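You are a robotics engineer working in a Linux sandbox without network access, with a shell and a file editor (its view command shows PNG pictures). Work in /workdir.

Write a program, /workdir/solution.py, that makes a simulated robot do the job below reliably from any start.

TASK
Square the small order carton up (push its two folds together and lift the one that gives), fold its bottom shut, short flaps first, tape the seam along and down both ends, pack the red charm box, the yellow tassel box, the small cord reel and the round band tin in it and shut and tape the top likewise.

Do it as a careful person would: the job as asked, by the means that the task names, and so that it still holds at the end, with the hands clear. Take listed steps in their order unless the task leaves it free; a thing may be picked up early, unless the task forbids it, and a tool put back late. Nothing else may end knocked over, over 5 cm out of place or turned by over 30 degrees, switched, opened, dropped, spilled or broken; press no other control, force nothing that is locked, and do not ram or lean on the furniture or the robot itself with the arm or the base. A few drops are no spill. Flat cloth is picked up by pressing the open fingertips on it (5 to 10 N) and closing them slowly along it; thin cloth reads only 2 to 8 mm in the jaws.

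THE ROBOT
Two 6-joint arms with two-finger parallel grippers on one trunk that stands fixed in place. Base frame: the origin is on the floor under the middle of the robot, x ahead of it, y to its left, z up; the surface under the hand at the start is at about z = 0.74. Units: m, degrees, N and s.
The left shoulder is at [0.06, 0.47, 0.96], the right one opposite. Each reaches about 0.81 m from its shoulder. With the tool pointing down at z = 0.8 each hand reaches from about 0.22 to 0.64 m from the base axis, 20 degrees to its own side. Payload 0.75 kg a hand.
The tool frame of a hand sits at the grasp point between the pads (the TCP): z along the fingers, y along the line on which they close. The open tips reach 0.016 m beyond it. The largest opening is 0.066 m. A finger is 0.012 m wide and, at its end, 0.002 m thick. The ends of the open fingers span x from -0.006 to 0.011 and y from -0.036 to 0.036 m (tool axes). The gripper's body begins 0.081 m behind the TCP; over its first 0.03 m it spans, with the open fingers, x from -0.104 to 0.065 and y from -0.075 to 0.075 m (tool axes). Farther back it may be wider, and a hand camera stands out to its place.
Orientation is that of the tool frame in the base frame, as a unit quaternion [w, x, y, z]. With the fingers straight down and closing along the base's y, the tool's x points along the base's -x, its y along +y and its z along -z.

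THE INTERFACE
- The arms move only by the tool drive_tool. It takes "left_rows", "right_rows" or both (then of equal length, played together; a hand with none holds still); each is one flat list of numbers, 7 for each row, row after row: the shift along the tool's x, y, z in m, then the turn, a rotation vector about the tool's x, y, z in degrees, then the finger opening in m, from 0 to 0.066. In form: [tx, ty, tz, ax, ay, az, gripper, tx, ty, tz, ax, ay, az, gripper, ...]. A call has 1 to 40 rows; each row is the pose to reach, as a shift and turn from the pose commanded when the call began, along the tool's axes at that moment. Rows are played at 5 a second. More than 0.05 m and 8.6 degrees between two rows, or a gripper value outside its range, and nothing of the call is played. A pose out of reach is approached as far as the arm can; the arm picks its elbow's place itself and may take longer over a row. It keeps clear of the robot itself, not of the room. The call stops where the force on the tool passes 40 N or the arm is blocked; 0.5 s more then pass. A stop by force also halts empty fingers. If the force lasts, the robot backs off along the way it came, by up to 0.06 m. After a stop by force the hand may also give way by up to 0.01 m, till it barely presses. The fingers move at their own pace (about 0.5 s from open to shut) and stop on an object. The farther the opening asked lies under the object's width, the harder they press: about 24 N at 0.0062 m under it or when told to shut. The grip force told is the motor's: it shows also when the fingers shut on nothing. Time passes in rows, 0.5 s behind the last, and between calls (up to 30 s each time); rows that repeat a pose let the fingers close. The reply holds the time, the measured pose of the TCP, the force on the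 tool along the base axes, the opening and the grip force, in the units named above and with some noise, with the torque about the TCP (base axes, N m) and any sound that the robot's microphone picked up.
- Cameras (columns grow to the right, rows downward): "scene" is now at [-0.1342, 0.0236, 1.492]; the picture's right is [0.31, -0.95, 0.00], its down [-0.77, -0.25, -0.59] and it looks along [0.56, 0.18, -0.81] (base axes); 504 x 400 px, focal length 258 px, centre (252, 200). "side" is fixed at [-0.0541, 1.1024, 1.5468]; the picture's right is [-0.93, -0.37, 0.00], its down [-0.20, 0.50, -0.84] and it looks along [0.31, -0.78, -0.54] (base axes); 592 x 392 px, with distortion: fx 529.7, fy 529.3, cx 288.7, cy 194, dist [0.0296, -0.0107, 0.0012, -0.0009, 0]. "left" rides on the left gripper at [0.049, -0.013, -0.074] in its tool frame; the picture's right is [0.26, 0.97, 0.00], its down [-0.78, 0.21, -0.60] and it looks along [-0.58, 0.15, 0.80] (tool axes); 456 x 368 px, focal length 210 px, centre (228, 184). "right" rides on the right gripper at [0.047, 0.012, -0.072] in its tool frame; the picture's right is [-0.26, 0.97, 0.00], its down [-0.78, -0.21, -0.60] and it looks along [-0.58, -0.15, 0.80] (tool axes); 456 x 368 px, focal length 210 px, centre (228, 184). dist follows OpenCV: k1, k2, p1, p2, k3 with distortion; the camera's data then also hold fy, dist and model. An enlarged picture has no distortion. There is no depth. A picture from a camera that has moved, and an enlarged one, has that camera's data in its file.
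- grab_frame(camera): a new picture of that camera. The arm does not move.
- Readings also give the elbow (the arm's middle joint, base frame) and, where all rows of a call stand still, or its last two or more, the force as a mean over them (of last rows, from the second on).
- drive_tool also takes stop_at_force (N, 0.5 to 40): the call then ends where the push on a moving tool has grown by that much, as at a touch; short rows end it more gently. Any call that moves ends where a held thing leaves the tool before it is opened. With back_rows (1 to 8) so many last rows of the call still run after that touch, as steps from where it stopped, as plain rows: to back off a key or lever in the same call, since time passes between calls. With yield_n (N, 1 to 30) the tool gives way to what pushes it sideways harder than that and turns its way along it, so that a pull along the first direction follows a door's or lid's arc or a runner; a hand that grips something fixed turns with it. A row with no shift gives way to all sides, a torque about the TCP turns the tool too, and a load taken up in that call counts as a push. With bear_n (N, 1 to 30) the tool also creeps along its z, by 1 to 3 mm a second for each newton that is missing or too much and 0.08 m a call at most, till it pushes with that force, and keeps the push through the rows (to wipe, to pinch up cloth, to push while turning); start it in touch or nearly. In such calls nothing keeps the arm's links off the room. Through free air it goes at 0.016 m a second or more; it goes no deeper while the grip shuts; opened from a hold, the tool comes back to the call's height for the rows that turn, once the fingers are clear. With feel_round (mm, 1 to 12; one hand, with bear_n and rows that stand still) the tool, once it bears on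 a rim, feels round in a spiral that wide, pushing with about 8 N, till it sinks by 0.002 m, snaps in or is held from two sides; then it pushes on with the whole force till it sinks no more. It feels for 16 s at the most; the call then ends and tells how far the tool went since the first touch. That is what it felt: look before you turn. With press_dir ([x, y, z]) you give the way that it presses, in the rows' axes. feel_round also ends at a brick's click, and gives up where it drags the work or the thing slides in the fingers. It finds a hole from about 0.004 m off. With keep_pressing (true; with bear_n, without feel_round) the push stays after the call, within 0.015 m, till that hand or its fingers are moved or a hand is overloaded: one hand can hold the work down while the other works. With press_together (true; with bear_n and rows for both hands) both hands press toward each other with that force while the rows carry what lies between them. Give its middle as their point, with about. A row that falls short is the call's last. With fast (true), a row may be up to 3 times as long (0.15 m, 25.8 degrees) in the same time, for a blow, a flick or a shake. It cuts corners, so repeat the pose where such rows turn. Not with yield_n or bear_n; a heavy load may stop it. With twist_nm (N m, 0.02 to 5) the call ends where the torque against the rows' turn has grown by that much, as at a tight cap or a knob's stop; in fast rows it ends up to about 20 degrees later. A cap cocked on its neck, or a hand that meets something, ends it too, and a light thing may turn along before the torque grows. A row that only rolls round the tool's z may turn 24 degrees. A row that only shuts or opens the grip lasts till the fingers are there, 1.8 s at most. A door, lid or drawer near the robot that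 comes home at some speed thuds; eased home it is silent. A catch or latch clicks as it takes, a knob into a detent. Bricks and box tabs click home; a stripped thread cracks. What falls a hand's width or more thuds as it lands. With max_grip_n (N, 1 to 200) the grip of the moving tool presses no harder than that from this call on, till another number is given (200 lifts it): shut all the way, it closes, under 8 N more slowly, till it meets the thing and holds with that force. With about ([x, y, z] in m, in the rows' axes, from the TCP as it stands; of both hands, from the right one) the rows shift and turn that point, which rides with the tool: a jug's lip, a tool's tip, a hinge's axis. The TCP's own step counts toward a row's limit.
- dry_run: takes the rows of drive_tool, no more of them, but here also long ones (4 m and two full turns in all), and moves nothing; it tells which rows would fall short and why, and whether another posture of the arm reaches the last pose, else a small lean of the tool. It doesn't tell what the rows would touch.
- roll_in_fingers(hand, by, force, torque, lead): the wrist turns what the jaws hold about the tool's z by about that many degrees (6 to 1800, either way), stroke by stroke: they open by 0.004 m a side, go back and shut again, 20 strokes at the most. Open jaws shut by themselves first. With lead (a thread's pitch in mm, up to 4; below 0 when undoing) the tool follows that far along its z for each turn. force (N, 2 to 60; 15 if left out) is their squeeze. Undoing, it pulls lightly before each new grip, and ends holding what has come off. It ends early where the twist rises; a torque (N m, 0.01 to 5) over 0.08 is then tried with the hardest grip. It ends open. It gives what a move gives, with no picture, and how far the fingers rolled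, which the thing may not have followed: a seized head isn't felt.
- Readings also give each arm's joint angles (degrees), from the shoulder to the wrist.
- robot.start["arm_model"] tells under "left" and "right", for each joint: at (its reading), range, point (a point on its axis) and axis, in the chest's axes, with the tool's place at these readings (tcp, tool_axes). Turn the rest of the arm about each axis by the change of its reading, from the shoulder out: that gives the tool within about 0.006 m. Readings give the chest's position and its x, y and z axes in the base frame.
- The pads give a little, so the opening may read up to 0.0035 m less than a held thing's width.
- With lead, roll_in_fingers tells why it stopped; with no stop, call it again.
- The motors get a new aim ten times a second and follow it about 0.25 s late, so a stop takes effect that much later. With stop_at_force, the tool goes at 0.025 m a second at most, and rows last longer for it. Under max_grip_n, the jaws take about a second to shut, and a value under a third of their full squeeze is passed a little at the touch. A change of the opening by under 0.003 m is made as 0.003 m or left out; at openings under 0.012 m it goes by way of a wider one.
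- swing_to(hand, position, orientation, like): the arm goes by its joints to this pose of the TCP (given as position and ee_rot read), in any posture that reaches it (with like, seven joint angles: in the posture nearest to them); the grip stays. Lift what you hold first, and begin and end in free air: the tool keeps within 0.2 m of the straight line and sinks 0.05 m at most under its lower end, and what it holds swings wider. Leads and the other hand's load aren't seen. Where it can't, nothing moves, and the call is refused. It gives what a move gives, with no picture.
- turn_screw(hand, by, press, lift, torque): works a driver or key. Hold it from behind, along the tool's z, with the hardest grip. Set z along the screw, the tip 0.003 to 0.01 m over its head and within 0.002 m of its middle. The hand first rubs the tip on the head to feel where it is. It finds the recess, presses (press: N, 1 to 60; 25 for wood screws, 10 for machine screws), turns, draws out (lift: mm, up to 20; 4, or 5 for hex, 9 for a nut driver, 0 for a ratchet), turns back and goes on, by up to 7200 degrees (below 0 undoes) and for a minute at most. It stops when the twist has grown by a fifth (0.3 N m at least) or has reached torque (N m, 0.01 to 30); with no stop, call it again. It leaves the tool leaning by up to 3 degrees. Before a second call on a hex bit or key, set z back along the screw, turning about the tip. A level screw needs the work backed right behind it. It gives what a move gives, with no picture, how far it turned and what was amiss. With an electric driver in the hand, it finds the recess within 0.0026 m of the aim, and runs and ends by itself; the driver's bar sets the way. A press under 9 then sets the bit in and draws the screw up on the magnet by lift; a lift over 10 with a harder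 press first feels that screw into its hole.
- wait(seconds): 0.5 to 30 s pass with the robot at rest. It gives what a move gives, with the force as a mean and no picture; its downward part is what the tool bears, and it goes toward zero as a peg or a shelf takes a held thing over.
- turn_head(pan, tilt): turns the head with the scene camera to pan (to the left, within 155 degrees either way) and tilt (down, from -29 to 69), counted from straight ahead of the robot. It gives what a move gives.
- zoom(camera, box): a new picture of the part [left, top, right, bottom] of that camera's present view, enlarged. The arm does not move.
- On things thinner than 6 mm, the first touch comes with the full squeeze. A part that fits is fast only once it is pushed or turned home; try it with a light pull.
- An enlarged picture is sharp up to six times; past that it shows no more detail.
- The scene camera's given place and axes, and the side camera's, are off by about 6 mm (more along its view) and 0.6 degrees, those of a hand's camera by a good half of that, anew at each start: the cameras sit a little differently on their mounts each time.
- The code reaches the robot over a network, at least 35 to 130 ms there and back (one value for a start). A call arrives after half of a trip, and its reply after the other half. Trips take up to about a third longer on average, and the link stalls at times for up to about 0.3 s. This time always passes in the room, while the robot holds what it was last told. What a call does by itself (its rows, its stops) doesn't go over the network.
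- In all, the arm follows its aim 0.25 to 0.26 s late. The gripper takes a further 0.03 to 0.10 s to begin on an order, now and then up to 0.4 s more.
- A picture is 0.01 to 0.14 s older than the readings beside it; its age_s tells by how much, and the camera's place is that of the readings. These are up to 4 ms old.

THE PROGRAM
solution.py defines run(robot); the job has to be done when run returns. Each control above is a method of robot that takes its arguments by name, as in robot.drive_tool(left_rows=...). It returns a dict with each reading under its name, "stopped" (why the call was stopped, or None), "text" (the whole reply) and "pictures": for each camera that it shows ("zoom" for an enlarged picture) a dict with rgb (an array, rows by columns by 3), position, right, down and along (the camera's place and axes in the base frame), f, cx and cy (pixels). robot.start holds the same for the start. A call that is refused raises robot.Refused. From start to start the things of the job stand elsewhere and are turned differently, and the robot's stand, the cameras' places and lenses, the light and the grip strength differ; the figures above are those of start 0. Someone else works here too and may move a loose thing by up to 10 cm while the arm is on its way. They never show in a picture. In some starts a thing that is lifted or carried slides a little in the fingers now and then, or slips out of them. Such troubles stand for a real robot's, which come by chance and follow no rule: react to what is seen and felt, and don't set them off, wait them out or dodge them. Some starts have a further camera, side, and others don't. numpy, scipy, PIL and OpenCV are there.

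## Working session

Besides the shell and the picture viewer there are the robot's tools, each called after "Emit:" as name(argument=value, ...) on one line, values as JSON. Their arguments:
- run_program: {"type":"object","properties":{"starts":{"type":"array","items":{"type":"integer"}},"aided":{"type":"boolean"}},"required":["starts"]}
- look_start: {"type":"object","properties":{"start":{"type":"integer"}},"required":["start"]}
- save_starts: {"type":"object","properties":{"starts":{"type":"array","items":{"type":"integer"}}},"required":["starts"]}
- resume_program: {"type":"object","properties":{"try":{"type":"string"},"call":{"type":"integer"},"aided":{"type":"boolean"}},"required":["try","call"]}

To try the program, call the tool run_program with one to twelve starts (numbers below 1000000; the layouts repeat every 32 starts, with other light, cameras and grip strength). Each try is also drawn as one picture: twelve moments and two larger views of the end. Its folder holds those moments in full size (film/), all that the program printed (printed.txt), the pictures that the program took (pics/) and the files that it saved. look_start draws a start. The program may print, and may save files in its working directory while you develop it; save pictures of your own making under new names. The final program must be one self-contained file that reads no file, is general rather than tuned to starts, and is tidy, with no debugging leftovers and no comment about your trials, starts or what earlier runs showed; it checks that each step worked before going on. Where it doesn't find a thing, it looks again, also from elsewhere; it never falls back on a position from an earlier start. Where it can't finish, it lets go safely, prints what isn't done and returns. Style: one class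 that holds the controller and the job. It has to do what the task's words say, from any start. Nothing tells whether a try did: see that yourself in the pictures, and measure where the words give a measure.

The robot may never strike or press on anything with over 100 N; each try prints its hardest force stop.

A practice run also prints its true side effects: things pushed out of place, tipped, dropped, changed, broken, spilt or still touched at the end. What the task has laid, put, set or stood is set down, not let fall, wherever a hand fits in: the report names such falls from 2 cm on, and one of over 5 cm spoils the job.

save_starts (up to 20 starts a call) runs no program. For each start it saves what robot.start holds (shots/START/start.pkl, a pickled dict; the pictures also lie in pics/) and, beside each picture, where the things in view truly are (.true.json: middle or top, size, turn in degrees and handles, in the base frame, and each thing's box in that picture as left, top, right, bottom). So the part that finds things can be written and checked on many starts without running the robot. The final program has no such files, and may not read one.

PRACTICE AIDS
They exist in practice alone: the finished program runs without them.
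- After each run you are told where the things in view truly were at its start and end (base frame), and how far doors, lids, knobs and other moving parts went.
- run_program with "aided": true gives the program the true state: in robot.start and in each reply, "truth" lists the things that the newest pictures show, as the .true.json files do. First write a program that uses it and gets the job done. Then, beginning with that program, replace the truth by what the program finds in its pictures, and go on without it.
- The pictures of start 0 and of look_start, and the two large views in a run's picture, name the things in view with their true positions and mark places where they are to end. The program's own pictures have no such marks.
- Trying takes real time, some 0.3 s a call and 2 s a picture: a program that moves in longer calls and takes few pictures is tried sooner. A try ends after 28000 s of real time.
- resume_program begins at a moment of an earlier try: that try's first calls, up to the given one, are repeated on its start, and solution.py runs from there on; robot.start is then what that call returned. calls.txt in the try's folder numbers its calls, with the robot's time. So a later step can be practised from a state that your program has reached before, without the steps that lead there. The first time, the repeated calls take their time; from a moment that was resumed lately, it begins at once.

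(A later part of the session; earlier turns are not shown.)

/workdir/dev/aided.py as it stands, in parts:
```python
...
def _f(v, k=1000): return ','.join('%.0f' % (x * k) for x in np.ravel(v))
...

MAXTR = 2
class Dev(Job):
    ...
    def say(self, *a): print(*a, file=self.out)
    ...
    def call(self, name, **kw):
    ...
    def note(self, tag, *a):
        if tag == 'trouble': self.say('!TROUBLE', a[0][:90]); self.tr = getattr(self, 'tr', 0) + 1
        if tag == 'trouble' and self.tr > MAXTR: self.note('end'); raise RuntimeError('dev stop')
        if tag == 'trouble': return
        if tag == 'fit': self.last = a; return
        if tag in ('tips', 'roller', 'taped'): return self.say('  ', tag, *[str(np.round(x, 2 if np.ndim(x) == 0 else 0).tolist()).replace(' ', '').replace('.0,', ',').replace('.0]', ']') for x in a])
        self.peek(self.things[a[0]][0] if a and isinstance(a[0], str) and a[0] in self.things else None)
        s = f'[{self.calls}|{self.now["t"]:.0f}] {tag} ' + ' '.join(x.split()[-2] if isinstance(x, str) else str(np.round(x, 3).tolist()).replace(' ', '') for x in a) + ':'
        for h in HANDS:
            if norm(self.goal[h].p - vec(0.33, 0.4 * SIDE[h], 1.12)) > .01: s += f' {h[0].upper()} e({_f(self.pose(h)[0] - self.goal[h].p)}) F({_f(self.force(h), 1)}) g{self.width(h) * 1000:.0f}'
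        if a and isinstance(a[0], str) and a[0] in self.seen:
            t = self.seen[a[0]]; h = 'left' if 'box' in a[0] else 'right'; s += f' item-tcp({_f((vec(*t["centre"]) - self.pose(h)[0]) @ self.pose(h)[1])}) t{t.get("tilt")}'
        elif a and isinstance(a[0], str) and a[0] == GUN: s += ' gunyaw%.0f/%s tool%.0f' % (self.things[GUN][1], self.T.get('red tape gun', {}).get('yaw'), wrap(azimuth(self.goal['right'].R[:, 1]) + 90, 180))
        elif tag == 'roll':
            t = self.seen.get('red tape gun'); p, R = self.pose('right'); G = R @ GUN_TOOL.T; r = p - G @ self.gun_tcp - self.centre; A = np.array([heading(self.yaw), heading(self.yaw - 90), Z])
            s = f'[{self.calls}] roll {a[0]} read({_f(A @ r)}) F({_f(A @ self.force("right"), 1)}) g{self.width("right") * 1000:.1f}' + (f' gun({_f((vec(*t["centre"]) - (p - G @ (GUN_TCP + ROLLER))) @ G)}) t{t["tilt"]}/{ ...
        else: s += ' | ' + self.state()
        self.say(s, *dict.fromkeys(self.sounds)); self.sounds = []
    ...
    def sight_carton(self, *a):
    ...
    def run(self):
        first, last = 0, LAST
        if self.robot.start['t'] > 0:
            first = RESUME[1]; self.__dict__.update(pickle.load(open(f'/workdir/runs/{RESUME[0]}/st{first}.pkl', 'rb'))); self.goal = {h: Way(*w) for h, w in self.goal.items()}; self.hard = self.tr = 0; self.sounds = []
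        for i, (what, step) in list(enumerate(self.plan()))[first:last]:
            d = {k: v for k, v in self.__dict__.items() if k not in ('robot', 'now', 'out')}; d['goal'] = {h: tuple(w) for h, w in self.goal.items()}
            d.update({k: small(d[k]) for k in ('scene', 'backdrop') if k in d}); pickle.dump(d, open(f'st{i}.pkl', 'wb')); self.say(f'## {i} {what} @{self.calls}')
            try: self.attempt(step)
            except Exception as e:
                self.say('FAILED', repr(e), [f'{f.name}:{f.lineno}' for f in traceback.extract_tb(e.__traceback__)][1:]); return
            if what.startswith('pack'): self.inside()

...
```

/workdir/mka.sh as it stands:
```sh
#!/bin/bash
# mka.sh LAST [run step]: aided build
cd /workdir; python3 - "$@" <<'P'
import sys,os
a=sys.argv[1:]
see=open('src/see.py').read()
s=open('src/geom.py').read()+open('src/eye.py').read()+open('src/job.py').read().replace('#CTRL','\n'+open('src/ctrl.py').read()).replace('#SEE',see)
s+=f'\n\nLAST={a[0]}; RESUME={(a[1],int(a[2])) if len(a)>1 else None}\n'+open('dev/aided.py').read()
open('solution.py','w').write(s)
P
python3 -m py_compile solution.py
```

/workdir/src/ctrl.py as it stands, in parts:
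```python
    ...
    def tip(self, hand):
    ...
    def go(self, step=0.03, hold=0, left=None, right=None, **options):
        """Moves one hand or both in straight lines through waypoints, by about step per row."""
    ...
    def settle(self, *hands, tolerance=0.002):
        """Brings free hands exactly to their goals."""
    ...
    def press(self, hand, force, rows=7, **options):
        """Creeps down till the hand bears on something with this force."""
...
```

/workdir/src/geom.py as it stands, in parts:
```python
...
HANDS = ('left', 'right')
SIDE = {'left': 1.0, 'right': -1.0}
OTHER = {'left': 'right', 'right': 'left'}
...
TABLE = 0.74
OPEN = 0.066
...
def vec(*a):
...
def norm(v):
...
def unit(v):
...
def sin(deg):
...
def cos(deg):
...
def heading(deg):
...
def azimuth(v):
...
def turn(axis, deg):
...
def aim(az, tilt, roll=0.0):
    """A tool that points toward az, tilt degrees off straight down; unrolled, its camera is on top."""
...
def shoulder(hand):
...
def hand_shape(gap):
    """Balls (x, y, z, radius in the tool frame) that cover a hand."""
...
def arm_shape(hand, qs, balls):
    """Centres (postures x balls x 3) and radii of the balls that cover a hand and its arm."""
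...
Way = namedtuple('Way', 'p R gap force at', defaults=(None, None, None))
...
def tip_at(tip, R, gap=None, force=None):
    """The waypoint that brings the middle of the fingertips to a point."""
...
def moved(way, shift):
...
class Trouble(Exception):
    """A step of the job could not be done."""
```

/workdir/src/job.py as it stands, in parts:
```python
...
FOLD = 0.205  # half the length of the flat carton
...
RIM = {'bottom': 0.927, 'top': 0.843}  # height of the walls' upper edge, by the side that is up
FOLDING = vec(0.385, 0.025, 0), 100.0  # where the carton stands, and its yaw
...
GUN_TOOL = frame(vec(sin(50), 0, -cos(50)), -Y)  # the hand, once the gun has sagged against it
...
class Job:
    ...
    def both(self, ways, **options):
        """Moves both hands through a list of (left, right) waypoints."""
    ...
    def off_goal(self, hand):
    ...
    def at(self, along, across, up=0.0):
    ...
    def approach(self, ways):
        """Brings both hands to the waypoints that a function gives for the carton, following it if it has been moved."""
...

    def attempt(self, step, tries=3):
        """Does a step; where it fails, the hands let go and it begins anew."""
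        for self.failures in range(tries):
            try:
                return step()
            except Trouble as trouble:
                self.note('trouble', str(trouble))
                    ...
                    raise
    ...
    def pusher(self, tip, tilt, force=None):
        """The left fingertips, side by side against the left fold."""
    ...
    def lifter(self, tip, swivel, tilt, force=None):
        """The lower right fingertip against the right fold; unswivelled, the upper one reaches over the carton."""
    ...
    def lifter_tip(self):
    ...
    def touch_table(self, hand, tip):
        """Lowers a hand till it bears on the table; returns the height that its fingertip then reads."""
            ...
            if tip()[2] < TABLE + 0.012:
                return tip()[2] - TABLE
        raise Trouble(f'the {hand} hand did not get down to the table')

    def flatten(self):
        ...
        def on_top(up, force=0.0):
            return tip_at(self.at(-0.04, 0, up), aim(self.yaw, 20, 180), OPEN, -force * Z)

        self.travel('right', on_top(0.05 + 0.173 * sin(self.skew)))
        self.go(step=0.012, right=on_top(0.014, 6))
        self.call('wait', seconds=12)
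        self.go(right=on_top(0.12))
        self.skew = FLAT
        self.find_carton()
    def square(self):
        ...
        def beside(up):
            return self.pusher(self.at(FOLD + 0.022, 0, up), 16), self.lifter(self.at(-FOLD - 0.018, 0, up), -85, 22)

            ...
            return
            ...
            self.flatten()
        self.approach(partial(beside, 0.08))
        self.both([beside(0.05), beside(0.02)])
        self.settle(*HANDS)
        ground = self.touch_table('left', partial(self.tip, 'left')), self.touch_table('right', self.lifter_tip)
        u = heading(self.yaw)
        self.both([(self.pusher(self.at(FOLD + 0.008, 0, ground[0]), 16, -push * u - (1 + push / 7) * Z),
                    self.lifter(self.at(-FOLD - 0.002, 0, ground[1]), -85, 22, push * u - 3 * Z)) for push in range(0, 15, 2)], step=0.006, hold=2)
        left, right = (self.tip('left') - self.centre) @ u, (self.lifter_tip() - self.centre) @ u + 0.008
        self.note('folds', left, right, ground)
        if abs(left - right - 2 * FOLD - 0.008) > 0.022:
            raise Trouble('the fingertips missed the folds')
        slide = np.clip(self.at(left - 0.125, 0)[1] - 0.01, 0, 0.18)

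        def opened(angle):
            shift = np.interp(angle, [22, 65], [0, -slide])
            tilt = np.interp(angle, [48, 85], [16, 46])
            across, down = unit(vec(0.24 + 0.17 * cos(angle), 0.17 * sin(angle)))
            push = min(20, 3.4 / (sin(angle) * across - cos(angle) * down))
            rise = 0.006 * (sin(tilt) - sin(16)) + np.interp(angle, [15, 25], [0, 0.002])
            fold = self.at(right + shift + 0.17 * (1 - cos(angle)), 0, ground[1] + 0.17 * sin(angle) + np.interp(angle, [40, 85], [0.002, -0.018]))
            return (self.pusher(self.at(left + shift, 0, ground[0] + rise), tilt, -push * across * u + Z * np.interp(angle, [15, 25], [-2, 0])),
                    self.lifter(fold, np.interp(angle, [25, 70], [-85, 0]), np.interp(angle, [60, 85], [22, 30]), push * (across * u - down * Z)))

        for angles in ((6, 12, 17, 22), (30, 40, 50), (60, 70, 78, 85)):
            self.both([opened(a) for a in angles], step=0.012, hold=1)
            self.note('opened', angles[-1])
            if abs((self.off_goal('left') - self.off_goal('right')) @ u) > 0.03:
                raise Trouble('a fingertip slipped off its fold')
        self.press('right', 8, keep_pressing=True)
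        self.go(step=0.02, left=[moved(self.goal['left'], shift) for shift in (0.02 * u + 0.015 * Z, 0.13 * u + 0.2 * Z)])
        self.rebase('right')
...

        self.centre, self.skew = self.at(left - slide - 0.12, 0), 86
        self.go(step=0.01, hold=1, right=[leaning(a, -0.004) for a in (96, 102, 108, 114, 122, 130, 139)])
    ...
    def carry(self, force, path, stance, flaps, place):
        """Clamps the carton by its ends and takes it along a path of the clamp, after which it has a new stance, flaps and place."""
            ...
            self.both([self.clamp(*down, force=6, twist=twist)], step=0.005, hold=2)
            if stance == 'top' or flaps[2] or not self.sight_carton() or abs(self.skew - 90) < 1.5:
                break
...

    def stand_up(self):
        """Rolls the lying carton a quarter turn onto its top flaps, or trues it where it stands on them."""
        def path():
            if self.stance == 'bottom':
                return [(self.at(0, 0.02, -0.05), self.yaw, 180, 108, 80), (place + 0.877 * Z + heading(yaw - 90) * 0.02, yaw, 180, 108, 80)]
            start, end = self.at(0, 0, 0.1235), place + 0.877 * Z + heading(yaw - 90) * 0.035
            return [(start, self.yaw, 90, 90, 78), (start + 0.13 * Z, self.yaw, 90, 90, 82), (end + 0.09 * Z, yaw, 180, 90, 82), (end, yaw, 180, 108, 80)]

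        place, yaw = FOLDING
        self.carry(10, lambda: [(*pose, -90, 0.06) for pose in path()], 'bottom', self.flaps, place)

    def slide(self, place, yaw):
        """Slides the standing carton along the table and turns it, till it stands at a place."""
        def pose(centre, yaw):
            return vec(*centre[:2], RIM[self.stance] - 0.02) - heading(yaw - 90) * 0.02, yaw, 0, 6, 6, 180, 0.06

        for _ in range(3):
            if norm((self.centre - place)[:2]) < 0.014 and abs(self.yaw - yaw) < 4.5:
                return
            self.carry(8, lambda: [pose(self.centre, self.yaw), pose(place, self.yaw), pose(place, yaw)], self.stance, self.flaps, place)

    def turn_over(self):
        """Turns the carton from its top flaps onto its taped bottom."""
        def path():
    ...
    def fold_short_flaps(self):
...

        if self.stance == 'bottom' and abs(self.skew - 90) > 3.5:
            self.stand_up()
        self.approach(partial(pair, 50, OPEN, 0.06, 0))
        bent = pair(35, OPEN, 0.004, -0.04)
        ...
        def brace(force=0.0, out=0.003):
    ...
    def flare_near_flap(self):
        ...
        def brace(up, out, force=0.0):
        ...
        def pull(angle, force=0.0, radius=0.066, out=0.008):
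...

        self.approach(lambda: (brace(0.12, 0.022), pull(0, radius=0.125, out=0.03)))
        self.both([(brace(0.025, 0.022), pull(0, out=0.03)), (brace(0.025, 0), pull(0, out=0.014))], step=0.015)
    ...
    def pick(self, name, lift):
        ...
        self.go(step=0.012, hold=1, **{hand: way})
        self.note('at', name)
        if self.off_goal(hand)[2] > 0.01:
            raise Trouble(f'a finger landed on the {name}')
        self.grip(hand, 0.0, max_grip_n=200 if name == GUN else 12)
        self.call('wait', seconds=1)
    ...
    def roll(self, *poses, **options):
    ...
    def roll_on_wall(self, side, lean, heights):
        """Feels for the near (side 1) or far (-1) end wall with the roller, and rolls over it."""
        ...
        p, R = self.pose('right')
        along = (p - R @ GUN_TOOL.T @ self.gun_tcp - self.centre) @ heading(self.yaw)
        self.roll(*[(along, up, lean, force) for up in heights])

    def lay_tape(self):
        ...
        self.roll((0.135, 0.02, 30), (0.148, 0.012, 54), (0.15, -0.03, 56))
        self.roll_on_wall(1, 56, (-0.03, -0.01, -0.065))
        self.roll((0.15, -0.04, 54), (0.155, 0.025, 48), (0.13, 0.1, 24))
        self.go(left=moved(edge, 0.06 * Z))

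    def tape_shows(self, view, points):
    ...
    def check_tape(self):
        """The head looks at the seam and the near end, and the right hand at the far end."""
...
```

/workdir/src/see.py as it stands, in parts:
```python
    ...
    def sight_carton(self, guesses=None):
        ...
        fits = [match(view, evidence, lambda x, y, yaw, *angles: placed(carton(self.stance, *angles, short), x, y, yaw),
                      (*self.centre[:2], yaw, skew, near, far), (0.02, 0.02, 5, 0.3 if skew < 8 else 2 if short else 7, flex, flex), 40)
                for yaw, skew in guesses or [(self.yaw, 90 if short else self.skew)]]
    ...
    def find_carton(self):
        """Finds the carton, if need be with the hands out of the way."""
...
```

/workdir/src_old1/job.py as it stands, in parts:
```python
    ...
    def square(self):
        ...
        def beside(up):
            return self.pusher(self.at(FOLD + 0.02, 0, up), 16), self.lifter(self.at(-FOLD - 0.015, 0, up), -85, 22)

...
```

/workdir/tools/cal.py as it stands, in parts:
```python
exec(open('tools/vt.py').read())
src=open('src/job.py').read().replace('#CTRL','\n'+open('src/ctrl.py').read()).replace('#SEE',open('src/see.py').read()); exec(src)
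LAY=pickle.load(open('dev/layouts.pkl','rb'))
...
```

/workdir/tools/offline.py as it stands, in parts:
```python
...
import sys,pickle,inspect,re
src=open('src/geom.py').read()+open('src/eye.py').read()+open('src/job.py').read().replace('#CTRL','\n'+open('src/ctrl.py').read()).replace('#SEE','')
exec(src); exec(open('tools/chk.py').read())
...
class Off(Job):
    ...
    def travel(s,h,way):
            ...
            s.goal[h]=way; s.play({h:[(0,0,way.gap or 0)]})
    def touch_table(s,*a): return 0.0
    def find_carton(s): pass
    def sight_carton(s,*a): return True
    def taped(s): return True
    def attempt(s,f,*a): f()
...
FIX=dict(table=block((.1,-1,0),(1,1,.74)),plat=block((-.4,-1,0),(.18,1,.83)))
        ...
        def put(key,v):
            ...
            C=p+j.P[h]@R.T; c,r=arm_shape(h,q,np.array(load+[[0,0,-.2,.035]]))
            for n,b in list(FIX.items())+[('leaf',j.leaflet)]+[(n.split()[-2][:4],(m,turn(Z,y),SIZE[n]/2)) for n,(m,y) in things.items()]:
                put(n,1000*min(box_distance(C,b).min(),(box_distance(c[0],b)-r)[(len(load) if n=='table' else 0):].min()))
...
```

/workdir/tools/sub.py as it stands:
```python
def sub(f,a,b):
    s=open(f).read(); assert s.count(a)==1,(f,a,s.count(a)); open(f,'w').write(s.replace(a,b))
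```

```bash
cd /workdir && cat > /tmp/e1.py <<'EOF'
exec(open('tools/sub.py').read())
J='src/job.py'
s=open(J).read()
a=s.index("        u = heading(self.yaw)\n        self.both([(self.pusher(self.at(FOLD + 0.008")
b=s.index("        self.press('right', 8, keep_pressing=True)")
new='''        u = heading(self.yaw)
        self.both([[self.goal[hand]._replace(force=-SIDE[hand] * push * u - 5 * Z, at=self.tip(hand)) for hand in HANDS] for push in range(2, 20, 2)], hold=3)
        left, right = (vec(*tip[:2], height) for tip, height in zip((self.tip('left'), self.lifter_tip() + 0.008 * u), ground))
        self.note('folds', (left - self.centre) @ u, (right - self.centre) @ u, ground)
        if abs((left - right) @ u - 2 * FOLD - 0.008) > 0.022:
            raise Trouble('the fingertips missed the folds')
        slide, more = np.clip((left - 0.125 * u)[1] - 0.01, 0, 0.18), 0.0

        def opened(angle):
            """Once the left wall is steep, the left fingertips leave the table and the carton slides to the right."""
            shift = u * np.interp(angle, [56, 70], [0, -slide])
            rise = np.interp(angle, [44, 56, 70], [0, 0.008, 0.014])
            across, down = unit(vec(0.24 + 0.17 * cos(angle), 0.17 * sin(angle)))
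            push = min(20, 3.4 / (sin(angle) * across - cos(angle) * down)) + more
            fold = right + shift + u * 0.17 * (1 - cos(angle)) + Z * (0.17 * sin(angle) + np.interp(angle, [40, 85], [0.002, -0.018]))
            return (self.pusher(left + shift + rise * (Z - 0.3 * u), np.interp(angle, [48, 85], [16, 42]), -push * across * u + Z * np.interp(angle, [30, 44], [-3, 0])),
                    self.lifter(fold, np.interp(angle, [25, 70], [-85, 0]), np.interp(angle, [60, 85], [22, 30]), push * (across * u - down * Z)))

        for angles in ((6, 12, 17, 22), (30, 37, 44, 50, 56), (63, 70), (78, 85), (85,), (85,)):
            self.both([opened(a) for a in angles], step=0.012, hold=1)
            self.note('opened', angles[-1], more)
            lag = (self.off_goal('left') - self.off_goal('right')) @ u
            if abs(lag) > 0.035:
                raise Trouble('a fingertip slipped off its fold')
            more = np.clip(more + 170 * lag * (angles[0] > 25), -1.5, 7)
'''
s=s[:a]+new+s[b:]
open(J,'w').write(s)
sub(J,"self.centre, self.skew = self.at(left - slide - 0.12, 0), 86","self.centre, self.skew = vec(*(left - (slide + 0.12) * u)[:2], TABLE), 86")
sub(J,"self.pusher(self.at(FOLD + 0.022, 0, up), 16)","self.pusher(self.at(FOLD + 0.02, 0, up), 16)")
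sub(J,"                return tip()[2] - TABLE\n","                return tip()[2]\n")
sub(J,'''            return tip_at(self.at(-0.04, 0, up), aim(self.yaw, 20, 180), OPEN, -force * Z)

        self.travel('right', on_top(0.05 + 0.173 * sin(self.skew)))
        self.go(step=0.012, right=on_top(0.014, 6))
        self.call('wait', seconds=12)
        self.go(right=on_top(0.12))
''','''            return tip_at(self.at(-0.02, 0, up), aim(azimuth(self.centre - shoulder(hand)), 20, 180), OPEN, -force * Z)

        hand = 'left' if self.centre[1] > 0.02 else 'right'
        self.travel(hand, on_top(0.05 + 0.173 * sin(self.skew)))
        self.go(step=0.012, **{hand: on_top(0.014, 6)})
        self.call('wait', seconds=12)
        self.go(**{hand: on_top(0.12)})
''')
# stand up / slide
s=open(J).read()
a=s.index("    def stand_up(self):"); b=s.index("    def turn_over(self):")
s=s[:a]+'''    def stand_up(self):
        """Rolls the lying carton a quarter turn onto its top flaps."""
        def path():
            start, end = self.at(0, 0, 0.1235), place + 0.877 * Z + heading(yaw - 90) * 0.035
            poses = [(start, self.yaw, 90, 90, 78), (start + 0.13 * Z, self.yaw, 90, 90, 82), (end + 0.09 * Z, yaw, 180, 90, 82), (end, yaw, 180, 108, 70)]
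            return [(*pose, pose[2] - 180, 0.06) for pose in poses]

        place, yaw = FOLDING
        if self.stance == 'lying':
            self.carry(10, path, 'bottom', self.flaps, place)

    def slide(self, place, yaw, leeway=1.0):
        """Slides the standing carton along the table and turns it, till it stands square at a place."""
        def pose(centre, yaw):
            tilt = 6 if self.flaps[2] else 62
            return vec(*centre[:2], RIM[self.stance] - 0.02) - heading(yaw - 90) * 0.02, yaw, 0, tilt, tilt, 180, 0.06

        for _ in range(3):
            if max(norm((self.centre - place)[:2]) / 0.014, abs(self.yaw - yaw) / 4.5) < leeway and (self.flaps[2] or abs(self.skew - 90) < 3.5):
                return
            self.carry(8, lambda: [pose(self.centre, self.yaw), pose(place, self.yaw), pose(place, yaw)], self.stance, self.flaps, place)

'''+s[b:]
open(J,'w').write(s)
sub(J,"""        if self.stance == 'bottom' and abs(self.skew - 90) > 3.5:
            self.stand_up()
""","""        self.slide(*FOLDING, 2.3)
""")
sub(J,"        self.approach(lambda: (brace(0.12, 0.022), pull(0, radius=0.125, out=0.03)))","        self.slide(*FOLDING, 2.3)\n        self.approach(lambda: (brace(0.12, 0.022), pull(0, radius=0.125, out=0.03)))")
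sub(J,"or not self.sight_carton() or abs(self.skew - 90) < 1.5:","or not self.sight_carton() or abs(self.skew - 90) < 1.5 or abs(self.yaw - last[1]) > 12:")
# the taped bottom keeps the walls square
sub('src/see.py',"0.3 if skew < 8 else 2 if short else 7, flex, flex), 40)","0.3 if skew < 8 or self.stance == 'top' else 2 if short else 7, flex, flex), 40)")
# pick
sub(J,"""        self.note('at', name)
        if self.off_goal(hand)[2] > 0.01:
            raise Trouble(f'a finger landed on the {name}')
""","""        if self.off_goal(hand)[2] > 0.013:
            raise Trouble(f'a finger landed on the {name}')
        self.settle(hand, tolerance=0.004)
        self.note('at', name)
""")
# tape
sub(J,"""        self.roll_on_wall(1, 56, (-0.03, -0.01, -0.065))
        self.roll((0.15, -0.04, 54), (0.155, 0.025, 48), (0.13, 0.1, 24))
        self.go(left=moved(edge, 0.06 * Z))
""","""        middle = tip_at(self.at(-0.01, 0.008, 0.003), aim(-88, 33, 180), 0.0, -18 * Z)
        self.go(step=0.012, hold=1, left=[moved(edge, 0.025 * Z), moved(middle, 0.025 * Z), middle])
        self.roll_on_wall(1, 56, (-0.03, -0.01, -0.065))
        self.roll((0.15, -0.04, 54), (0.155, 0.025, 48))
        self.go(left=[moved(middle, 0.03 * Z), moved(edge, 0.06 * Z)])
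        self.roll((0.13, 0.1, 24))
""")
sub(J,"""        along = (p - R @ GUN_TOOL.T @ self.gun_tcp - self.centre) @ heading(self.yaw)
        self.roll(*[(along, up, lean, force) for up in heights])
""","""        along, aside, _ = (p - R @ GUN_TOOL.T @ self.gun_tcp - self.centre) @ turn(Z, self.yaw)
        self.offset['right'] = self.offset['right'][0] - aside * heading(self.yaw + 90), self.offset['right'][1]
        self.roll(*[(along, up, lean, force) for up in heights])
""")
sub(J,"def attempt(self, step, tries=3):","def attempt(self, step, tries=5):")
sub('dev/aided.py',"MAXTR = 2","MAXTR = 3")
sub('dev/aided.py',"self.say(f'## {i} {what} @{self.calls}')","self.say(f'## {i} {what} @{self.calls}'); self.tr = 0")
sub('dev/aided.py',"s = f'[{self.calls}] roll {a[0]} read","s = f'[{self.calls}] roll {_f(a[0])} read")
O='tools/offline.py'
sub(O,"def touch_table(s,*a): return 0.0","def touch_table(s,*a): return TABLE\n    def check_tape(s): pass\n    def press(s,h,*a,**k):\n        if not k: g=s.goal[h]; s.go(**{h:Way(g.p-.02*Z-SIDE[h]*.013*heading(s.yaw),g.R)})")
sub(O,"def touch_table(s,*a): return TABLE","def touch_table(s,h,t): s.press(h); return TABLE")
sub(O,"    def find_carton(s): pass\n","    def find_carton(s): pass\n    def settle(s,*a,**k): pass\n")
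sub(O,"            for n,b in list(FIX.items())","            oc,orr=arm_shape(OTHER[h],qo,hand_shape(.03)); mc,mr=arm_shape(h,q,np.vstack([hand_shape(gap)]+load))\n            if 'lay_tape' in tag: put('arms',1000*(np.linalg.norm(mc[0][:,None]-oc[0],axis=-1)-orr-mr[:,None]).min())\n            for n,b in list(FIX.items())")
EOF
python3 /tmp/e1.py && time python3 tools/offline.py 2>&1 | cut -c1-260 | tail -30
```

```text
0:b5 0:c23 1:t4 1:c4 1:b17 1:c26 2:c2 2:b4 2:c11 3:b14 4:b6 4:c21 5:c2 6:c2 7:b3 9:t2 9:b16 9:c25 10:t3 10:c4 10:b4 11:c3 11:c3 12:b3 12:c14 13:c3 13:b24 14:c12 16:b28 16:c26 18:c4 18:b2 18:c3 19:c10 20:b8 20:c25 21:b21 23:b3 23:c25 24:t4 24:c8 25:b7 25:c26 28
('bottom', 'put_back', 'the right hand has no free way') 1 [(4, [40, -17, 135, -22, 55, -121])]
('bottom', 'lay_tape', 'the right hand has no free way') 2 [(7, [27, 8, 70, 12, 64, -26]), (8, [27, 19, 54, 17, 70, -33])]
('top', 'lay_tape', 'the right hand has no free way') 1 [(7, [27, 7, 87, 14, 48, -30])]
('lying', 'stand_up', 'the left hand cannot reach its place') 1 [(11, [-11, 73, 37, -86, 101, 20])]
('lying', 'square', 'the right hand cannot reach its place') 1 [(17, [48, 8, 128, -33, 38, 179])]
l:park/t l q3=-5(10)[-30,58,23,0,98,-40]
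l:pick r plat=3(20) tape=-26(30)
l:make_room r q5=-10(10)[11,15,131,0,2,1] cord=3(21) tape=-18(1) q4=-3(1)[-26,-2,158,-173,32,173]
l:put_down r plat=2(0) cord=12(10)
l:square l char=-1(26) tass=3(17) q3=-4(11)[-10,64,24,-44,109,89]
l:square r q5=-1(10)[20,25,122,-19,11,118] q6=-2(11)[39,16,121,-33,35,-174]
l:stand_up l q2=-1(11)[-15,69,42,-87,97,22]
b:pick r q5=0(18)[14,11,148,-96,12,-68] plat=-7(4) band=1(16) cord=1(23)
b:lay_tape/t r leaf=-4(13) q6=1(10)[-6,-13,101,1,73,171]
b:lay_tape r arms=-3(7) leaf=-25(13)
b:put_down r q5=0(18)[14,11,148,-94,12,-71] plat=-6(4) band=1(16) cord=1(23)
b:turn_over l char=-5(6)
b:turn_over r tape=3(0)
t:turn_over l char=-9(6)
t:turn_over r tape=7(28)
t:pick/t l leaf=6(16)
t:pick l leaf=3(18)
t:pack/t l leaf=5(16)
t:pick r q5=0(18)[14,11,148,-96,12,-68] plat=-7(4) tape=-41(13)
t:lay_tape/t r leaf=-12(13)
t:lay_tape r arms=-3(7) leaf=-25(13)
t:put_down r q5=0(18)[14,11,148,-94,12,-71] plat=-6(4)
l:put_down l q3=-4(10)[-32,69,24,0,98,-44]
real	4m25.028s
user	4m24.690s
sys	0m0.259s
```

```bash
cd /workdir && cat > /tmp/e2.py <<'EOF'
exec(open('tools/sub.py').read())
J='src/job.py'
sub(J,"self.lifter(self.at(-FOLD - 0.018, 0, up), -85, 22)","self.lifter(self.at(-FOLD - 0.018, 0, up), swivel, 22)")
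sub(J,"np.interp(angle, [25, 70], [-85, 0])","np.interp(angle, [25, 70], [swivel, 0])")
sub(J,"        self.approach(partial(beside, 0.08))\n","        swivel = max(-85, -7 - self.yaw)\n        self.approach(partial(beside, 0.08))\n")
sub(J,"""            poses = [(start, self.yaw, 90, 90, 78), (start + 0.13 * Z, self.yaw, 90, 90, 82),""","""            tilt = np.interp(self.yaw, [68, 85], [106, 90])
            poses = [(start, self.yaw, 90, tilt, 78), (start + 0.13 * Z, self.yaw, 90, tilt, 82),""")
EOF
python3 /tmp/e2.py && python3 tools/offline.py 11 17 2>&1 | cut -c1-200 | grep -E "^l:|^\(" ; ./mka.sh 99
```

```text
l:square l tass=3(17) q3=-4(11)[-10,64,24,-44,109,89]
l:square r q6=-2(17)[49,13,126,-35,33,-174]
l:stand_up/t l q3=-14(11)[-9,63,14,-46,108,85]
```

Emit:
run_program(starts=[13,3,18,7], aided=true)

```text
start 13: the program ran to its end; ended at 236 s after 165 calls; force stops 0; side effects: none; picture: runs/075_start13/film.png
truly, at the start (base frame, m): small order carton middle [0.39, 0.114, 0.742], turned -79.0 degrees; red charm box middle [0.389, 0.304, 0.758], turned 25.0 degrees; small order carton inside top [0.346, 0.105, 0.828], turned -79.0 degrees; yellow tassel box middle [0.441, 0.459, 0.756], turned -27.0 degrees; small cord reel middle [0.359, -0.315, 0.759], turned -93.0 degrees; round band tin middle [0.447, -0.239, 0.755], turned -118.0 degrees; small order carton back bottom flap middle [0.332, -0.071, 0.752], turned to 0.0 degrees (shut 90.0, open 0.0); small order carton back wall middle [0.424, -0.052, 0.752], turned to 178.0 degrees (shut 90.0, open 0.0); small order carton front bottom flap middle [0.298, 0.096, 0.742], turned to 0.0 degrees (shut 90.0, open 0.0); small order carton left bottom flap middle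 [0.295, 0.131, 0.749], turned to 0.0 degrees (shut 90.0, open 0.0); small order carton left wall middle [0.383, 0.149, 0.749], turned to 2.0 degrees (shut 90.0, open 0.0); small order carton left top flap middle [0.471, 0.166, 0.749], turned to 0.0 degrees (shut 90.0, open 0.0); small order carton back top flap middle [0.516, -0.034, 0.752], turned to 0.0 degrees (shut 90.0, open 0.0); small order carton front top flap middle [0.482, 0.133, 0.742], turned to 0.0 degrees (shut 90.0, open 0.0)
truly, at the end (base frame, m): small order carton middle [0.346, 0.017, 0.876], turned -51.0 degrees; red charm box middle [0.381, 0.325, 0.758], turned 26.0 degrees; small order carton inside top [0.413, 0.072, 0.921], turned -51.0 degrees; yellow tassel box middle [0.441, 0.459, 0.756], turned -27.0 degrees; small cord reel middle [0.313, -0.29, 0.759], turned -106.0 degrees; round band tin middle [0.463, -0.268, 0.755], turned 178.0 degrees; small order carton left bottom flap middle [0.355, 0.128, 0.966], turned to 0.1 degrees (shut 90.0, open 0.0); small order carton left wall middle [0.355, 0.128, 0.876], turned to 60.7 degrees (shut 90.0, open 0.0); red tape gun middle [0.444, -0.428, 0.769], turned -1.0 degrees; small order carton right bottom flap middle [0.508, -0.061, 0.966], turned to -0.0 degrees (shut 90.0, open 0.0); small order carton front bottom flap middle [0.346, 0.017, 0.97], turned to 0.2 degrees (shut 90.0, open 0.0); small order carton back bottom flap middle [0.516, 0.05, 0.97], turned to 0.0 degrees (shut 90.0, open 0.0); small order carton left top flap middle [0.355, 0.128, 0.787], turned to -0.0 degrees (shut 90.0, open 0.0)
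truly, parts that move: small order carton back bottom flap turns from 90 (shut) to 0 (open) degrees: 0 at the start, 0 to 0 on the way, 0 at the end; small order carton back wall turns from 90 (shut) to 0 (open) degrees: 178 at the start, 45 to 178 on the way, 119.3 at the end; small order carton front bottom flap turns from 90 (shut) to 0 (open) degrees: 0 at the start, 0 to 0.2 on the way, 0.2 at the end; small order carton left bottom flap turns from 90 (shut) to 0 (open) degrees: 0 at the start, 0 to 0.1 on the way, 0.1 at the end; small order carton left wall turns from 90 (shut) to 0 (open) degrees: 2 at the start, 2 to 135 on the way, 60.7 at the end; small order carton left top flap turns from 90 (shut) to 0 (open) degrees: 0 at the start, 0 to 0 on the way, -0 at the end; small order carton back top flap turns from 90 (shut) to 0 (open) degrees: 0 at the start, 0 to 0.4 on the way, 0.4 at the end; small order carton front top flap turns from 90 (shut) to 0 (open) degrees: 0 at the start, 0 to 0.8 on the way, 0.5 at the end

start 3: the program ran to its end; ended at 1059 s after 603 calls; force stops 1, the hardest at 54 N; side effects: none; picture: runs/075_start3/film.png
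truly, at the start (base frame, m): small order carton middle [0.482, 0.085, 0.742], turned -90.0 degrees; red charm box middle [0.385, 0.302, 0.758], turned 31.0 degrees; small order carton inside top [0.437, 0.085, 0.828], turned -90.0 degrees; yellow tassel box middle [0.58, 0.335, 0.756], turned -119.0 degrees; small cord reel middle [0.578, -0.247, 0.759], turned -15.0 degrees; round band tin middle [0.444, -0.256, 0.755], turned 23.0 degrees; small order carton back bottom flap middle [0.388, -0.085, 0.752], turned to 0.0 degrees (shut 90.0, open 0.0); small order carton back wall middle [0.482, -0.085, 0.752], turned to 178.0 degrees (shut 90.0, open 0.0); small order carton left bottom flap middle [0.392, 0.12, 0.749], turned to 0.0 degrees (shut 90.0, open 0.0); small order carton left wall middle [0.482, 0.12, 0.749], turned to 2.0 degrees (shut 90.0, open 0.0); small order carton front bottom flap middle [0.388, 0.085, 0.742], turned to 0.0 degrees (shut 90.0, open 0.0); small order carton left top flap middle [0.572, 0.12, 0.749], turned to 0.0 degrees (shut 90.0, open 0.0); small order carton back top flap middle [0.576, -0.085, 0.752], turned to 0.0 degrees (shut 90.0, open 0.0); small order carton front top flap middle [0.576, 0.085, 0.742], turned to 0.0 degrees (shut 90.0, open 0.0); red tape gun middle [0.511, -0.388, 0.769], turned 5.0 degrees; white yarn cone middle [0.757, 0.5, 0.807], turned 90.0 degrees
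truly, at the end (base frame, m): small order carton middle [0.442, -0.018, 0.792], turned -36.0 degrees; red charm box middle [0.355, -0.106, 0.764], turned -32.0 degrees; small order carton inside top [0.391, -0.088, 0.748], turned -36.0 degrees; yellow tassel box middle [0.397, -0.042, 0.763], turned 150.0 degrees; small cord reel middle [0.376, -0.115, 0.8], turned 91.0 degrees; round band tin middle [0.323, -0.076, 0.799], turned 108.0 degrees; small order carton back top flap middle [0.367, -0.125, 0.843], turned to 90.2 degrees (shut 90.0, open 0.0); small order carton right top flap middle [0.455, -0.136, 0.835], turned to 95.4 degrees (shut 90.0, open 0.0); small order carton back wall middle [0.342, -0.16, 0.792], turned to 91.1 degrees (shut 90.0, open 0.0); red tape gun middle [0.526, -0.409, 0.769], turned -14.0 degrees; small order carton right wall middle [0.49, -0.161, 0.792], turned to 88.9 degrees (shut 90.0, open 0.0)
truly, parts that move: small order carton back bottom flap turns from 90 (shut) to 0 (open) degrees: 0 at the start, -0.6 to 90.4 on the way, 90 at the end; small order carton back wall turns from 90 (shut) to 0 (open) degrees: 178 at the start, 45 to 178 on the way, 91.1 at the end; small order carton left bottom flap turns from 90 (shut) to 0 (open) degrees: 0 at the start, 0 to 152.6 on the way, 89.7 at the end; small order carton left wall turns from 90 (shut) to 0 (open) degrees: 2 at the start, 2 to 135 on the way, 88.9 at the end; small order carton front bottom flap turns from 90 (shut) to 0 (open) degrees: 0 at the start, -0.9 to 90.4 on the way, 90 at the end; small order carton left top flap turns from 90 (shut) to 0 (open) degrees: 0 at the start, 0 to 96.5 on the way, 90 at the end; small order carton back top flap turns from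 90 (shut) to 0 (open) degrees: 0 at the start, -76.1 to 90.4 on the way, 90.2 at the end; small order carton front top flap turns from 90 (shut) to 0 (open) degrees: 0 at the start, -4.6 to 90.3 on the way, 90.3 at the end

start 18: the program ran to its end; ended at 245 s after 161 calls; force stops 3, the hardest at 63 N; side effects: none; picture: runs/075_start18/film.png
truly, at the start (base frame, m): red charm box middle [0.323, 0.231, 0.758], turned 165.0 degrees; small order carton inside top [0.31, 0.041, 0.828], turned -80.0 degrees; yellow tassel box middle [0.596, 0.168, 0.756], turned -22.0 degrees; small cord reel middle [0.355, -0.274, 0.759], turned -73.0 degrees; round band tin middle [0.478, -0.267, 0.755], turned 123.0 degrees; small order carton left top flap middle [0.436, 0.099, 0.749], turned to 0.0 degrees (shut 90.0, open 0.0); small order carton back wall middle [0.383, -0.118, 0.752], turned to 178.0 degrees (shut 90.0, open 0.0); small order carton left wall middle [0.348, 0.084, 0.749], turned to 2.0 degrees (shut 90.0, open 0.0); small order carton back bottom flap middle [0.29, -0.134, 0.752], turned to 0.0 degrees (shut 90.0, open 0.0); small order carton right wall middle [0.389, -0.153, 0.745], turned to 2.0 degrees (shut 90.0, open 0.0); small order carton right bottom flap middle [0.3, -0.168, 0.745], turned to -0.0 degrees (shut 90.0, open 0.0); small order carton front top flap middle [0.446, 0.065, 0.742], turned to 0.0 degrees (shut 90.0, open 0.0); small order carton back top flap middle [0.475, -0.102, 0.752], turned to 0.0 degrees (shut 90.0, open 0.0); small order carton left bottom flap middle [0.259, 0.068, 0.749], turned to 0.0 degrees (shut 90.0, open 0.0); small order carton right top flap middle [0.477, -0.137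, 0.745], turned to -0.0 degrees (shut 90.0, open 0.0); small order carton front bottom flap middle [0.261, 0.033, 0.742], turned to 0.0 degrees (shut 90.0, open 0.0)
truly, at the end (base frame, m): small order carton middle [0.343, 0.208, 0.742], turned -87.0 degrees; red charm box middle [0.293, 0.354, 0.758], turned -177.0 degrees; small order carton inside top [0.298, 0.206, 0.828], turned -87.0 degrees; yellow tassel box middle [0.596, 0.168, 0.756], turned -22.0 degrees; small cord reel middle [0.351, -0.299, 0.759], turned -107.0 degrees; round band tin middle [0.492, -0.284, 0.755], turned 105.0 degrees; small order carton left wall middle [0.341, 0.243, 0.749], turned to 2.0 degrees (shut 90.0, open 0.0); small order carton right wall middle [0.352, 0.003, 0.745], turned to 2.0 degrees (shut 90.0, open 0.0); small order carton left bottom flap middle [0.251, 0.239, 0.749], turned to 0.0 degrees (shut 90.0, open 0.0); small order carton right top flap middle [0.442, 0.007, 0.745], turned to -0.0 degrees (shut 90.0, open 0.0); small order carton left top flap middle [0.431, 0.247, 0.749], turned to -0.0 degrees (shut 90.0, open 0.0); small order carton back wall middle [0.351, 0.038, 0.752], turned to 178.0 degrees (shut 90.0, open 0.0); small order carton right bottom flap middle [0.262, -0.001, 0.745], turned to -0.0 degrees (shut 90.0, open 0.0); small order carton back top flap middle [0.444, 0.043, 0.752], turned to 0.0 degrees (shut 90.0, open 0.0); small order carton front bottom flap middle [0.249, 0.204, 0.742], turned to 0.1 degrees (shut 90.0, open 0.0); small order carton front top flap middle [0.437, 0.212, 0.742], turned to 0.3 degrees (shut 90.0, open 0.0)
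truly, parts that move: small order carton left top flap turns from 90 (shut) to 0 (open) degrees: 0 at the start, 0 to 0 on the way, -0 at the end; small order carton back wall turns from 90 (shut) to 0 (open) degrees: 178 at the start, 90.8 to 178 on the way, 178 at the end; small order carton left wall turns from 90 (shut) to 0 (open) degrees: 2 at the start, 2 to 89.2 on the way, 2 at the end; small order carton back bottom flap turns from 90 (shut) to 0 (open) degrees: 0 at the start, 0 to 0 on the way, 0 at the end; small order carton right wall turns from 90 (shut) to 0 (open) degrees: 2 at the start, 2 to 89.2 on the way, 2 at the end; small order carton right bottom flap turns from 90 (shut) to 0 (open) degrees: -0 at the start, -0 to -0 on the way, -0 at the end; small order carton front top flap turns from 90 (shut) to 0 (open) degrees: 0 at the start, 0 to 1.1 on the way, 0.3 at the end; small order carton back top flap turns from 90 (shut) to 0 (open) degrees: 0 at the start, 0 to 0 on the way, 0 at the end

start 7: the program ran to its end; ended at 133 s after 121 calls; force stops 0; side effects: round band tin was let fall 4 cm into its place; picture: runs/075_start7/film.png
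truly, at the start (base frame, m): small order carton middle [0.389, 0.004, 0.742], turned -74.0 degrees; red charm box middle [0.346, 0.265, 0.758], turned 111.0 degrees; small order carton inside top [0.347, -0.008, 0.828], turned -74.0 degrees; yellow tassel box middle [0.56, 0.217, 0.756], turned 19.0 degrees; small cord reel middle [0.323, -0.343, 0.759], turned -85.0 degrees; round band tin middle [0.443, -0.345, 0.755], turned -13.0 degrees; small order carton back bottom flap middle [0.347, -0.185, 0.752], turned to 0.0 degrees (shut 90.0, open 0.0); small order carton left wall middle [0.38, 0.038, 0.749], turned to 2.0 degrees (shut 90.0, open 0.0); small order carton left bottom flap middle [0.293, 0.013, 0.749], turned to 0.0 degrees (shut 90.0, open 0.0); small order carton back wall middle [0.437, -0.159, 0.752], turned to 178.0 degrees (shut 90.0, open 0.0); small order carton left top flap middle [0.466, 0.063, 0.749], turned to 0.0 degrees (shut 90.0, open 0.0); small order carton front bottom flap middle [0.299, -0.022, 0.742], turned to 0.0 degrees (shut 90.0, open 0.0); small order carton front top flap middle [0.479, 0.03, 0.742], turned to 0.0 degrees (shut 90.0, open 0.0); small order carton back top flap middle [0.527, -0.133, 0.752], turned to 0.0 degrees (shut 90.0, open 0.0); carton leaflet middle [0.71, -0.103, 0.873], turned -86.0 degrees
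truly, at the end (base frame, m): small order carton middle [0.389, 0.004, 0.742], turned -74.0 degrees; red charm box middle [0.346, 0.265, 0.758], turned 111.0 degrees; small order carton inside top [0.347, -0.008, 0.828], turned -74.0 degrees; yellow tassel box middle [0.56, 0.217, 0.756], turned 19.0 degrees; small cord reel middle [0.323, -0.343, 0.759], turned -85.0 degrees; round band tin middle [0.439, -0.352, 0.755], turned -45.0 degrees; small order carton left wall middle [0.38, 0.038, 0.749], turned to 2.0 degrees (shut 90.0, open 0.0); small order carton left top flap middle [0.466, 0.063, 0.749], turned to 0.0 degrees (shut 90.0, open 0.0); small order carton left bottom flap middle [0.293, 0.013, 0.749], turned to 0.0 degrees (shut 90.0, open 0.0); small order carton back wall middle [0.437, -0.159, 0.752], turned to 178.0 degrees (shut 90.0, open 0.0); small order carton front top flap middle [0.479, 0.03, 0.742], turned to 0.0 degrees (shut 90.0, open 0.0); small order carton back top flap middle [0.527, -0.133, 0.752], turned to 0.0 degrees (shut 90.0, open 0.0); small order carton front bottom flap middle [0.299, -0.022, 0.742], turned to 0.0 degrees (shut 90.0, open 0.0); small order carton back bottom flap middle [0.347, -0.185, 0.752], turned to 0.0 degrees (shut 90.0, open 0.0); red tape gun middle [0.585, -0.47, 0.769], turned 6.0 degrees; carton leaflet middle [0.71, -0.103, 0.873], turned -86.0 degrees
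truly, parts that move: small order carton back bottom flap turns from 90 (shut) to 0 (open) degrees: 0 at the start, 0 to 0 on the way, 0 at the end; small order carton left wall turns from 90 (shut) to 0 (open) degrees: 2 at the start, 2 to 2 on the way, 2 at the end; small order carton left bottom flap turns from 90 (shut) to 0 (open) degrees: 0 at the start, 0 to 0 on the way, 0 at the end; small order carton back wall turns from 90 (shut) to 0 (open) degrees: 178 at the start, 178 to 178 on the way, 178 at the end; small order carton left top flap turns from 90 (shut) to 0 (open) degrees: 0 at the start, 0 to 0 on the way, 0 at the end; small order carton front bottom flap turns from 90 (shut) to 0 (open) degrees: 0 at the start, 0 to 0 on the way, 0 at the end; small order carton front top flap turns from 90 (shut) to 0 (open) degrees: 0 at the start, 0 to 0 on the way, 0 at the end; small order carton back top flap turns from 90 (shut) to 0 (open) degrees: 0 at the start, 0 to 0 on the way, 0 at the end
```

```bash
cd /workdir && python3 tools/lg.py 075_start13 2 4 | cut -c1-150; python3 tools/lg.py 075_start18 2 2 | cut -c1-140| head -32; python3 tools/lg.py 075_start7 1 1 | cut -c1-150 | head -24; python3 tools/sum.py 075 | grep -A14 start3
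```

```text
075_start13
#2@105
[108] carton 2% wall2 s4
[113] touch 0.744: L e(0,0,0) F(-5,5,14) g40 R e(-1,0,-2) F(0,0,1) g66 | wall2
[115] touch 0.739: L e(0,0,0) F(-6,4,13) g39 R e(0,0,0) F(-1,-2,8) g66 | wall2
[117] folds 0.221 -0.209 [0.744,0.739]: L e(3,-4,0) F(-3,15,8) g39 R e(-8,15,0) F(2,-12,6) g66 | wall2
[119] opened 22 0.0: L e(3,-2,0) F(-12,22,25) g40 R e(0,-4,-10) F(2,-14,1) g66 | wall22
[121] opened 56 0.0: L e(0,-2,-7) F(2,3,-3) g39 R e(0,-1,-5) F(-2,-6,3) g66 | wall56
[123] opened 70 -0.206: L e(2,1,-9) F(-3,5,0) g39 R e(0,1,-6) F(3,0,0) g66 | wall65
[125] opened 85 -0.366: L e(0,-1,-8) F(0,0,-1) g39 R e(1,-2,-6) F(-2,-2,1) g66 | wall84
[127] opened 85 -0.208: L e(-1,-1,-9) F(2,1,-1) g39 R e(1,0,-6) F(-3,-3,0) g66 | wall85
[129] opened 85 -0.28: L e(-1,-1,-9) F(-1,1,-1) g39 R e(1,0,-6) F(-2,-3,1) g66 | wall85
[133] leaning : L e(1,-3,-4) F(1,-1,-1) g39 R e(7,-7,0) F(-7,-12,17) g65 | wall135 d(-2,5) yaw99
[136] carton 2% wall77 d(-2,6) yaw99 s76
#3@136
[139] carton 2% wall77 d(19,3) yaw99 s77
[143] clamped : L e(0,4,0) F(-7,18,5) g60 R e(0,-3,-1) F(-1,-13,4) g0 | wall83 d(11,9) yaw99
[145] clamped : L e(0,1,-3) F(-2,11,-3) g60 R e(-1,-2,-6) F(2,-11,-2) g0 | wall89 d(2,11) yaw99 z868 t1
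[147] clamped : L e(-8,-5,-2) F(-2,8,0) g60 R e(6,-6,-4) F(1,-10,0) g0 | wall81 pitch-4 d(31,-114) yaw106 z939 t89
[149] clamped : L e(-11,-12,2) F(-2,-1,1) g60 R e(-21,21,1) F(-3,-1,0) g0 | wall57 L0 R-0 N0 d(49,33) yaw130
!TROUBLE the hands do not hold the carton by its ends
[154] carton 2% E(-43,-15,0) wall57 L0 N0 R-0 F0 d(49,33) yaw130 | [121,0,0]
#4@154
!TROUBLE the right hand cannot reach its place
[158] carton 2% E(-43,-14,0) wall58 L0 N0 R-0 F0 d(41,13) yaw130 | [120,0,0]
!TROUBLE the right hand cannot reach its place
[163] carton 1% E(-39,-11,0) wall61 L0 R-0 N0 F0 d(37,12) yaw129 | [118,1,0]
!TROUBLE the left hand cannot reach its place
[164] carton 2% E(-39,-11,0) wall61 L0 R-0 N0 F0 d(39,11) yaw129 | [118,0,0]
!TROUBLE the left hand cannot reach its place
[165] end : | wall61 L0 R-0 N0 F0 d(39,11) yaw129
FAILED RuntimeError('dev stop') ['attempt:606','note:1394']

075_start18
#2@103
[106] carton 1% wall2 s4
[109] touch 0.744: L e(0,0,0) F(-3,4,14) g40 R e(-1,0,0) F(0,0,2) g66 | wall2
[111] touch 0.747: L e(0,0,0) F(-2,2,9) g39 R e(0,0,0) F(1,-1,5) g65 | wall2
[113] folds 0.215 -0.196 [0.744,0.747]: L e(-5,-10,2) F(-1,8,3) g39 R e(-16,25,-2) F(0,-9,5) g66 | wall2
[115] opened 22 0.0: L e(0,0,0) F(-7,20,19) g39 R e(-2,-2,-6) F(1,-16,2) g65 | wall24
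[117] opened 56 0.0: L e(-4,2,-5) F(1,3,-2) g39 R e(-6,4,-7) F(0,-4,2) g66 | wall61
[119] opened 70 -0.414: L e(-3,1,-5) F(-2,3,-1) g39 R e(-6,3,-8) F(-2,-4,2) g66 | wall72
[121] opened 85 -0.815: L e(-2,2,-5) F(0,3,0) g39 R e(-1,-3,-9) F(-1,-5,1) g66 | wall88
[123] opened 85 0.074: L e(-2,3,-5) F(-1,6,0) g39 R e(0,-2,-8) F(2,-7,1) g66 | wall88
[125] opened 85 0.949: L e(-2,3,-5) F(-1,6,1) g39 R e(1,-2,-8) F(1,-6,1) g66 | wall88
[129] leaning : L e(-2,2,-1) F(1,0,-2) g39 R e(1,-3,-6) F(-1,-5,2) g66 | wall39 d(190,26) yaw93
[132] carton BAD9% E(-118,0,8) wall31 d(191,26) yaw92 | [114,0,-1]
[135] carton 2% wall31 d(191,26) yaw92 s34
!TROUBLE the carton sank back
[136] carton 3% wall31 d(77,5) yaw92 s32
[141] carton 1% wall2 s4
[144] carton 1% wall2 s4
 STOP 145 stopped in row 2 (left hand): the force on the tool passed its limit at 55 N (the readings are from 
!TROUBLE stopped in row 2 (left hand): the force on the tool passed its limit at 55 N (the readings
[148] carton 1% wall2 s4
[151] carton 1% wall2 s4
 STOP 152 stopped in row 2 (left hand): the force on the tool passed its limit at 63 N (the readings are from 
!TROUBLE stopped in row 2 (left hand): the force on the tool passed its limit at 63 N (the readings
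[156] carton 1% wall2 s4
[159] carton 1% wall2 s4
 STOP 160 stopped in row 2 (left hand): the force on the tool passed its limit at 52 N (the readings are from 
!TROUBLE stopped in row 2 (left hand): the force on the tool passed its limit at 52 N (the readings
[161] end : L e(0,0,0) F(0,-1,4) g41 R e(0,0,0) F(0,0,-2) g66 | wall2
FAILED RuntimeError('dev stop') ['attempt:606','note:1394']

075_start7
#1@37
[38] aside band [0.443,-0.348,0.755] [0.434,-0.36,0.755]: item-tcp(-110,53,368) t0
[47] at band: R e(2,2,-1) F(-2,0,1) g66 item-tcp(13,0,5) t0
[50] gripped band: R e(3,2,-1) F(-1,0,2) g53 item-tcp(14,1,4) t0
 TEXT 52 right hand out of reach,approached as far as the arm can: row 6 (row 6: the arm can't take that pose from this posture; short by 
 TEXT 53 right hand out of reach,approached as far as the arm can: row 1 (row 1: the arm can't take that pose from this posture; short by 
 TEXT 56 right hand out of reach,approached as far as the arm can: row 13 (row 13: joint 4 at its end (1 is at the shoulder); short by 0.0
075_start3 head -4,-1,0 -0.3 edge 0.28 wall -0.63 asideband 2:w79 3:w93 4:L91,R96,w91 6:F52,L91,N52,R95,w88 
  7@171 STOP 185 stopped in row 6 (right hand): the force on the tool passed its limit at 54 N (the readings are from
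  
  7@171 !TROUBLE the tape does not run down the far end
  9:N-44,w88 <14@486 489 BAD9% E(-1,0,3) wall88 R-0 L-0 F1 N-44 d(1,0) yaw94 | [89, -44, 1]> 14:L50,N-44,R96,w88 <15@498 501 6% E(-4,-9,1) wall88 N-44 L50 F0 R96 d(4,7) yaw97 | [90, -44, -2]> 16:F52,L88,N51,R95,w89 END 17@532 
  inside  tassel(19,38,-79) charm(20,-35,-78) band(67,-26,-43) cord(-2,-31,-43)
075_start7 head -1,-2,0 -0.4 edge 0.23 wall -0.71 asideband 
  1@37 TEXT 52 right hand out of reach, approached as far as the arm can: row 6 (row 6: the arm can't take that pose from this posture; short by
  
  1@37 TEXT 53 right hand out of reach, approached as far as the arm can: row 1 (row 1: the arm can't take that pose from this posture; short by
  
  1@37 TEXT 56 right hand out of reach, approached as far as the arm can: row 13 (row 13: joint 4 at its end (1 is at the shoulder); short by 0.0
  
  2@57 TEXT 59 right hand out of reach, approached as far as the arm can: row 1 (row 1: joint 4 at its end (1 is at the shoulder); short by 0.022
  
```

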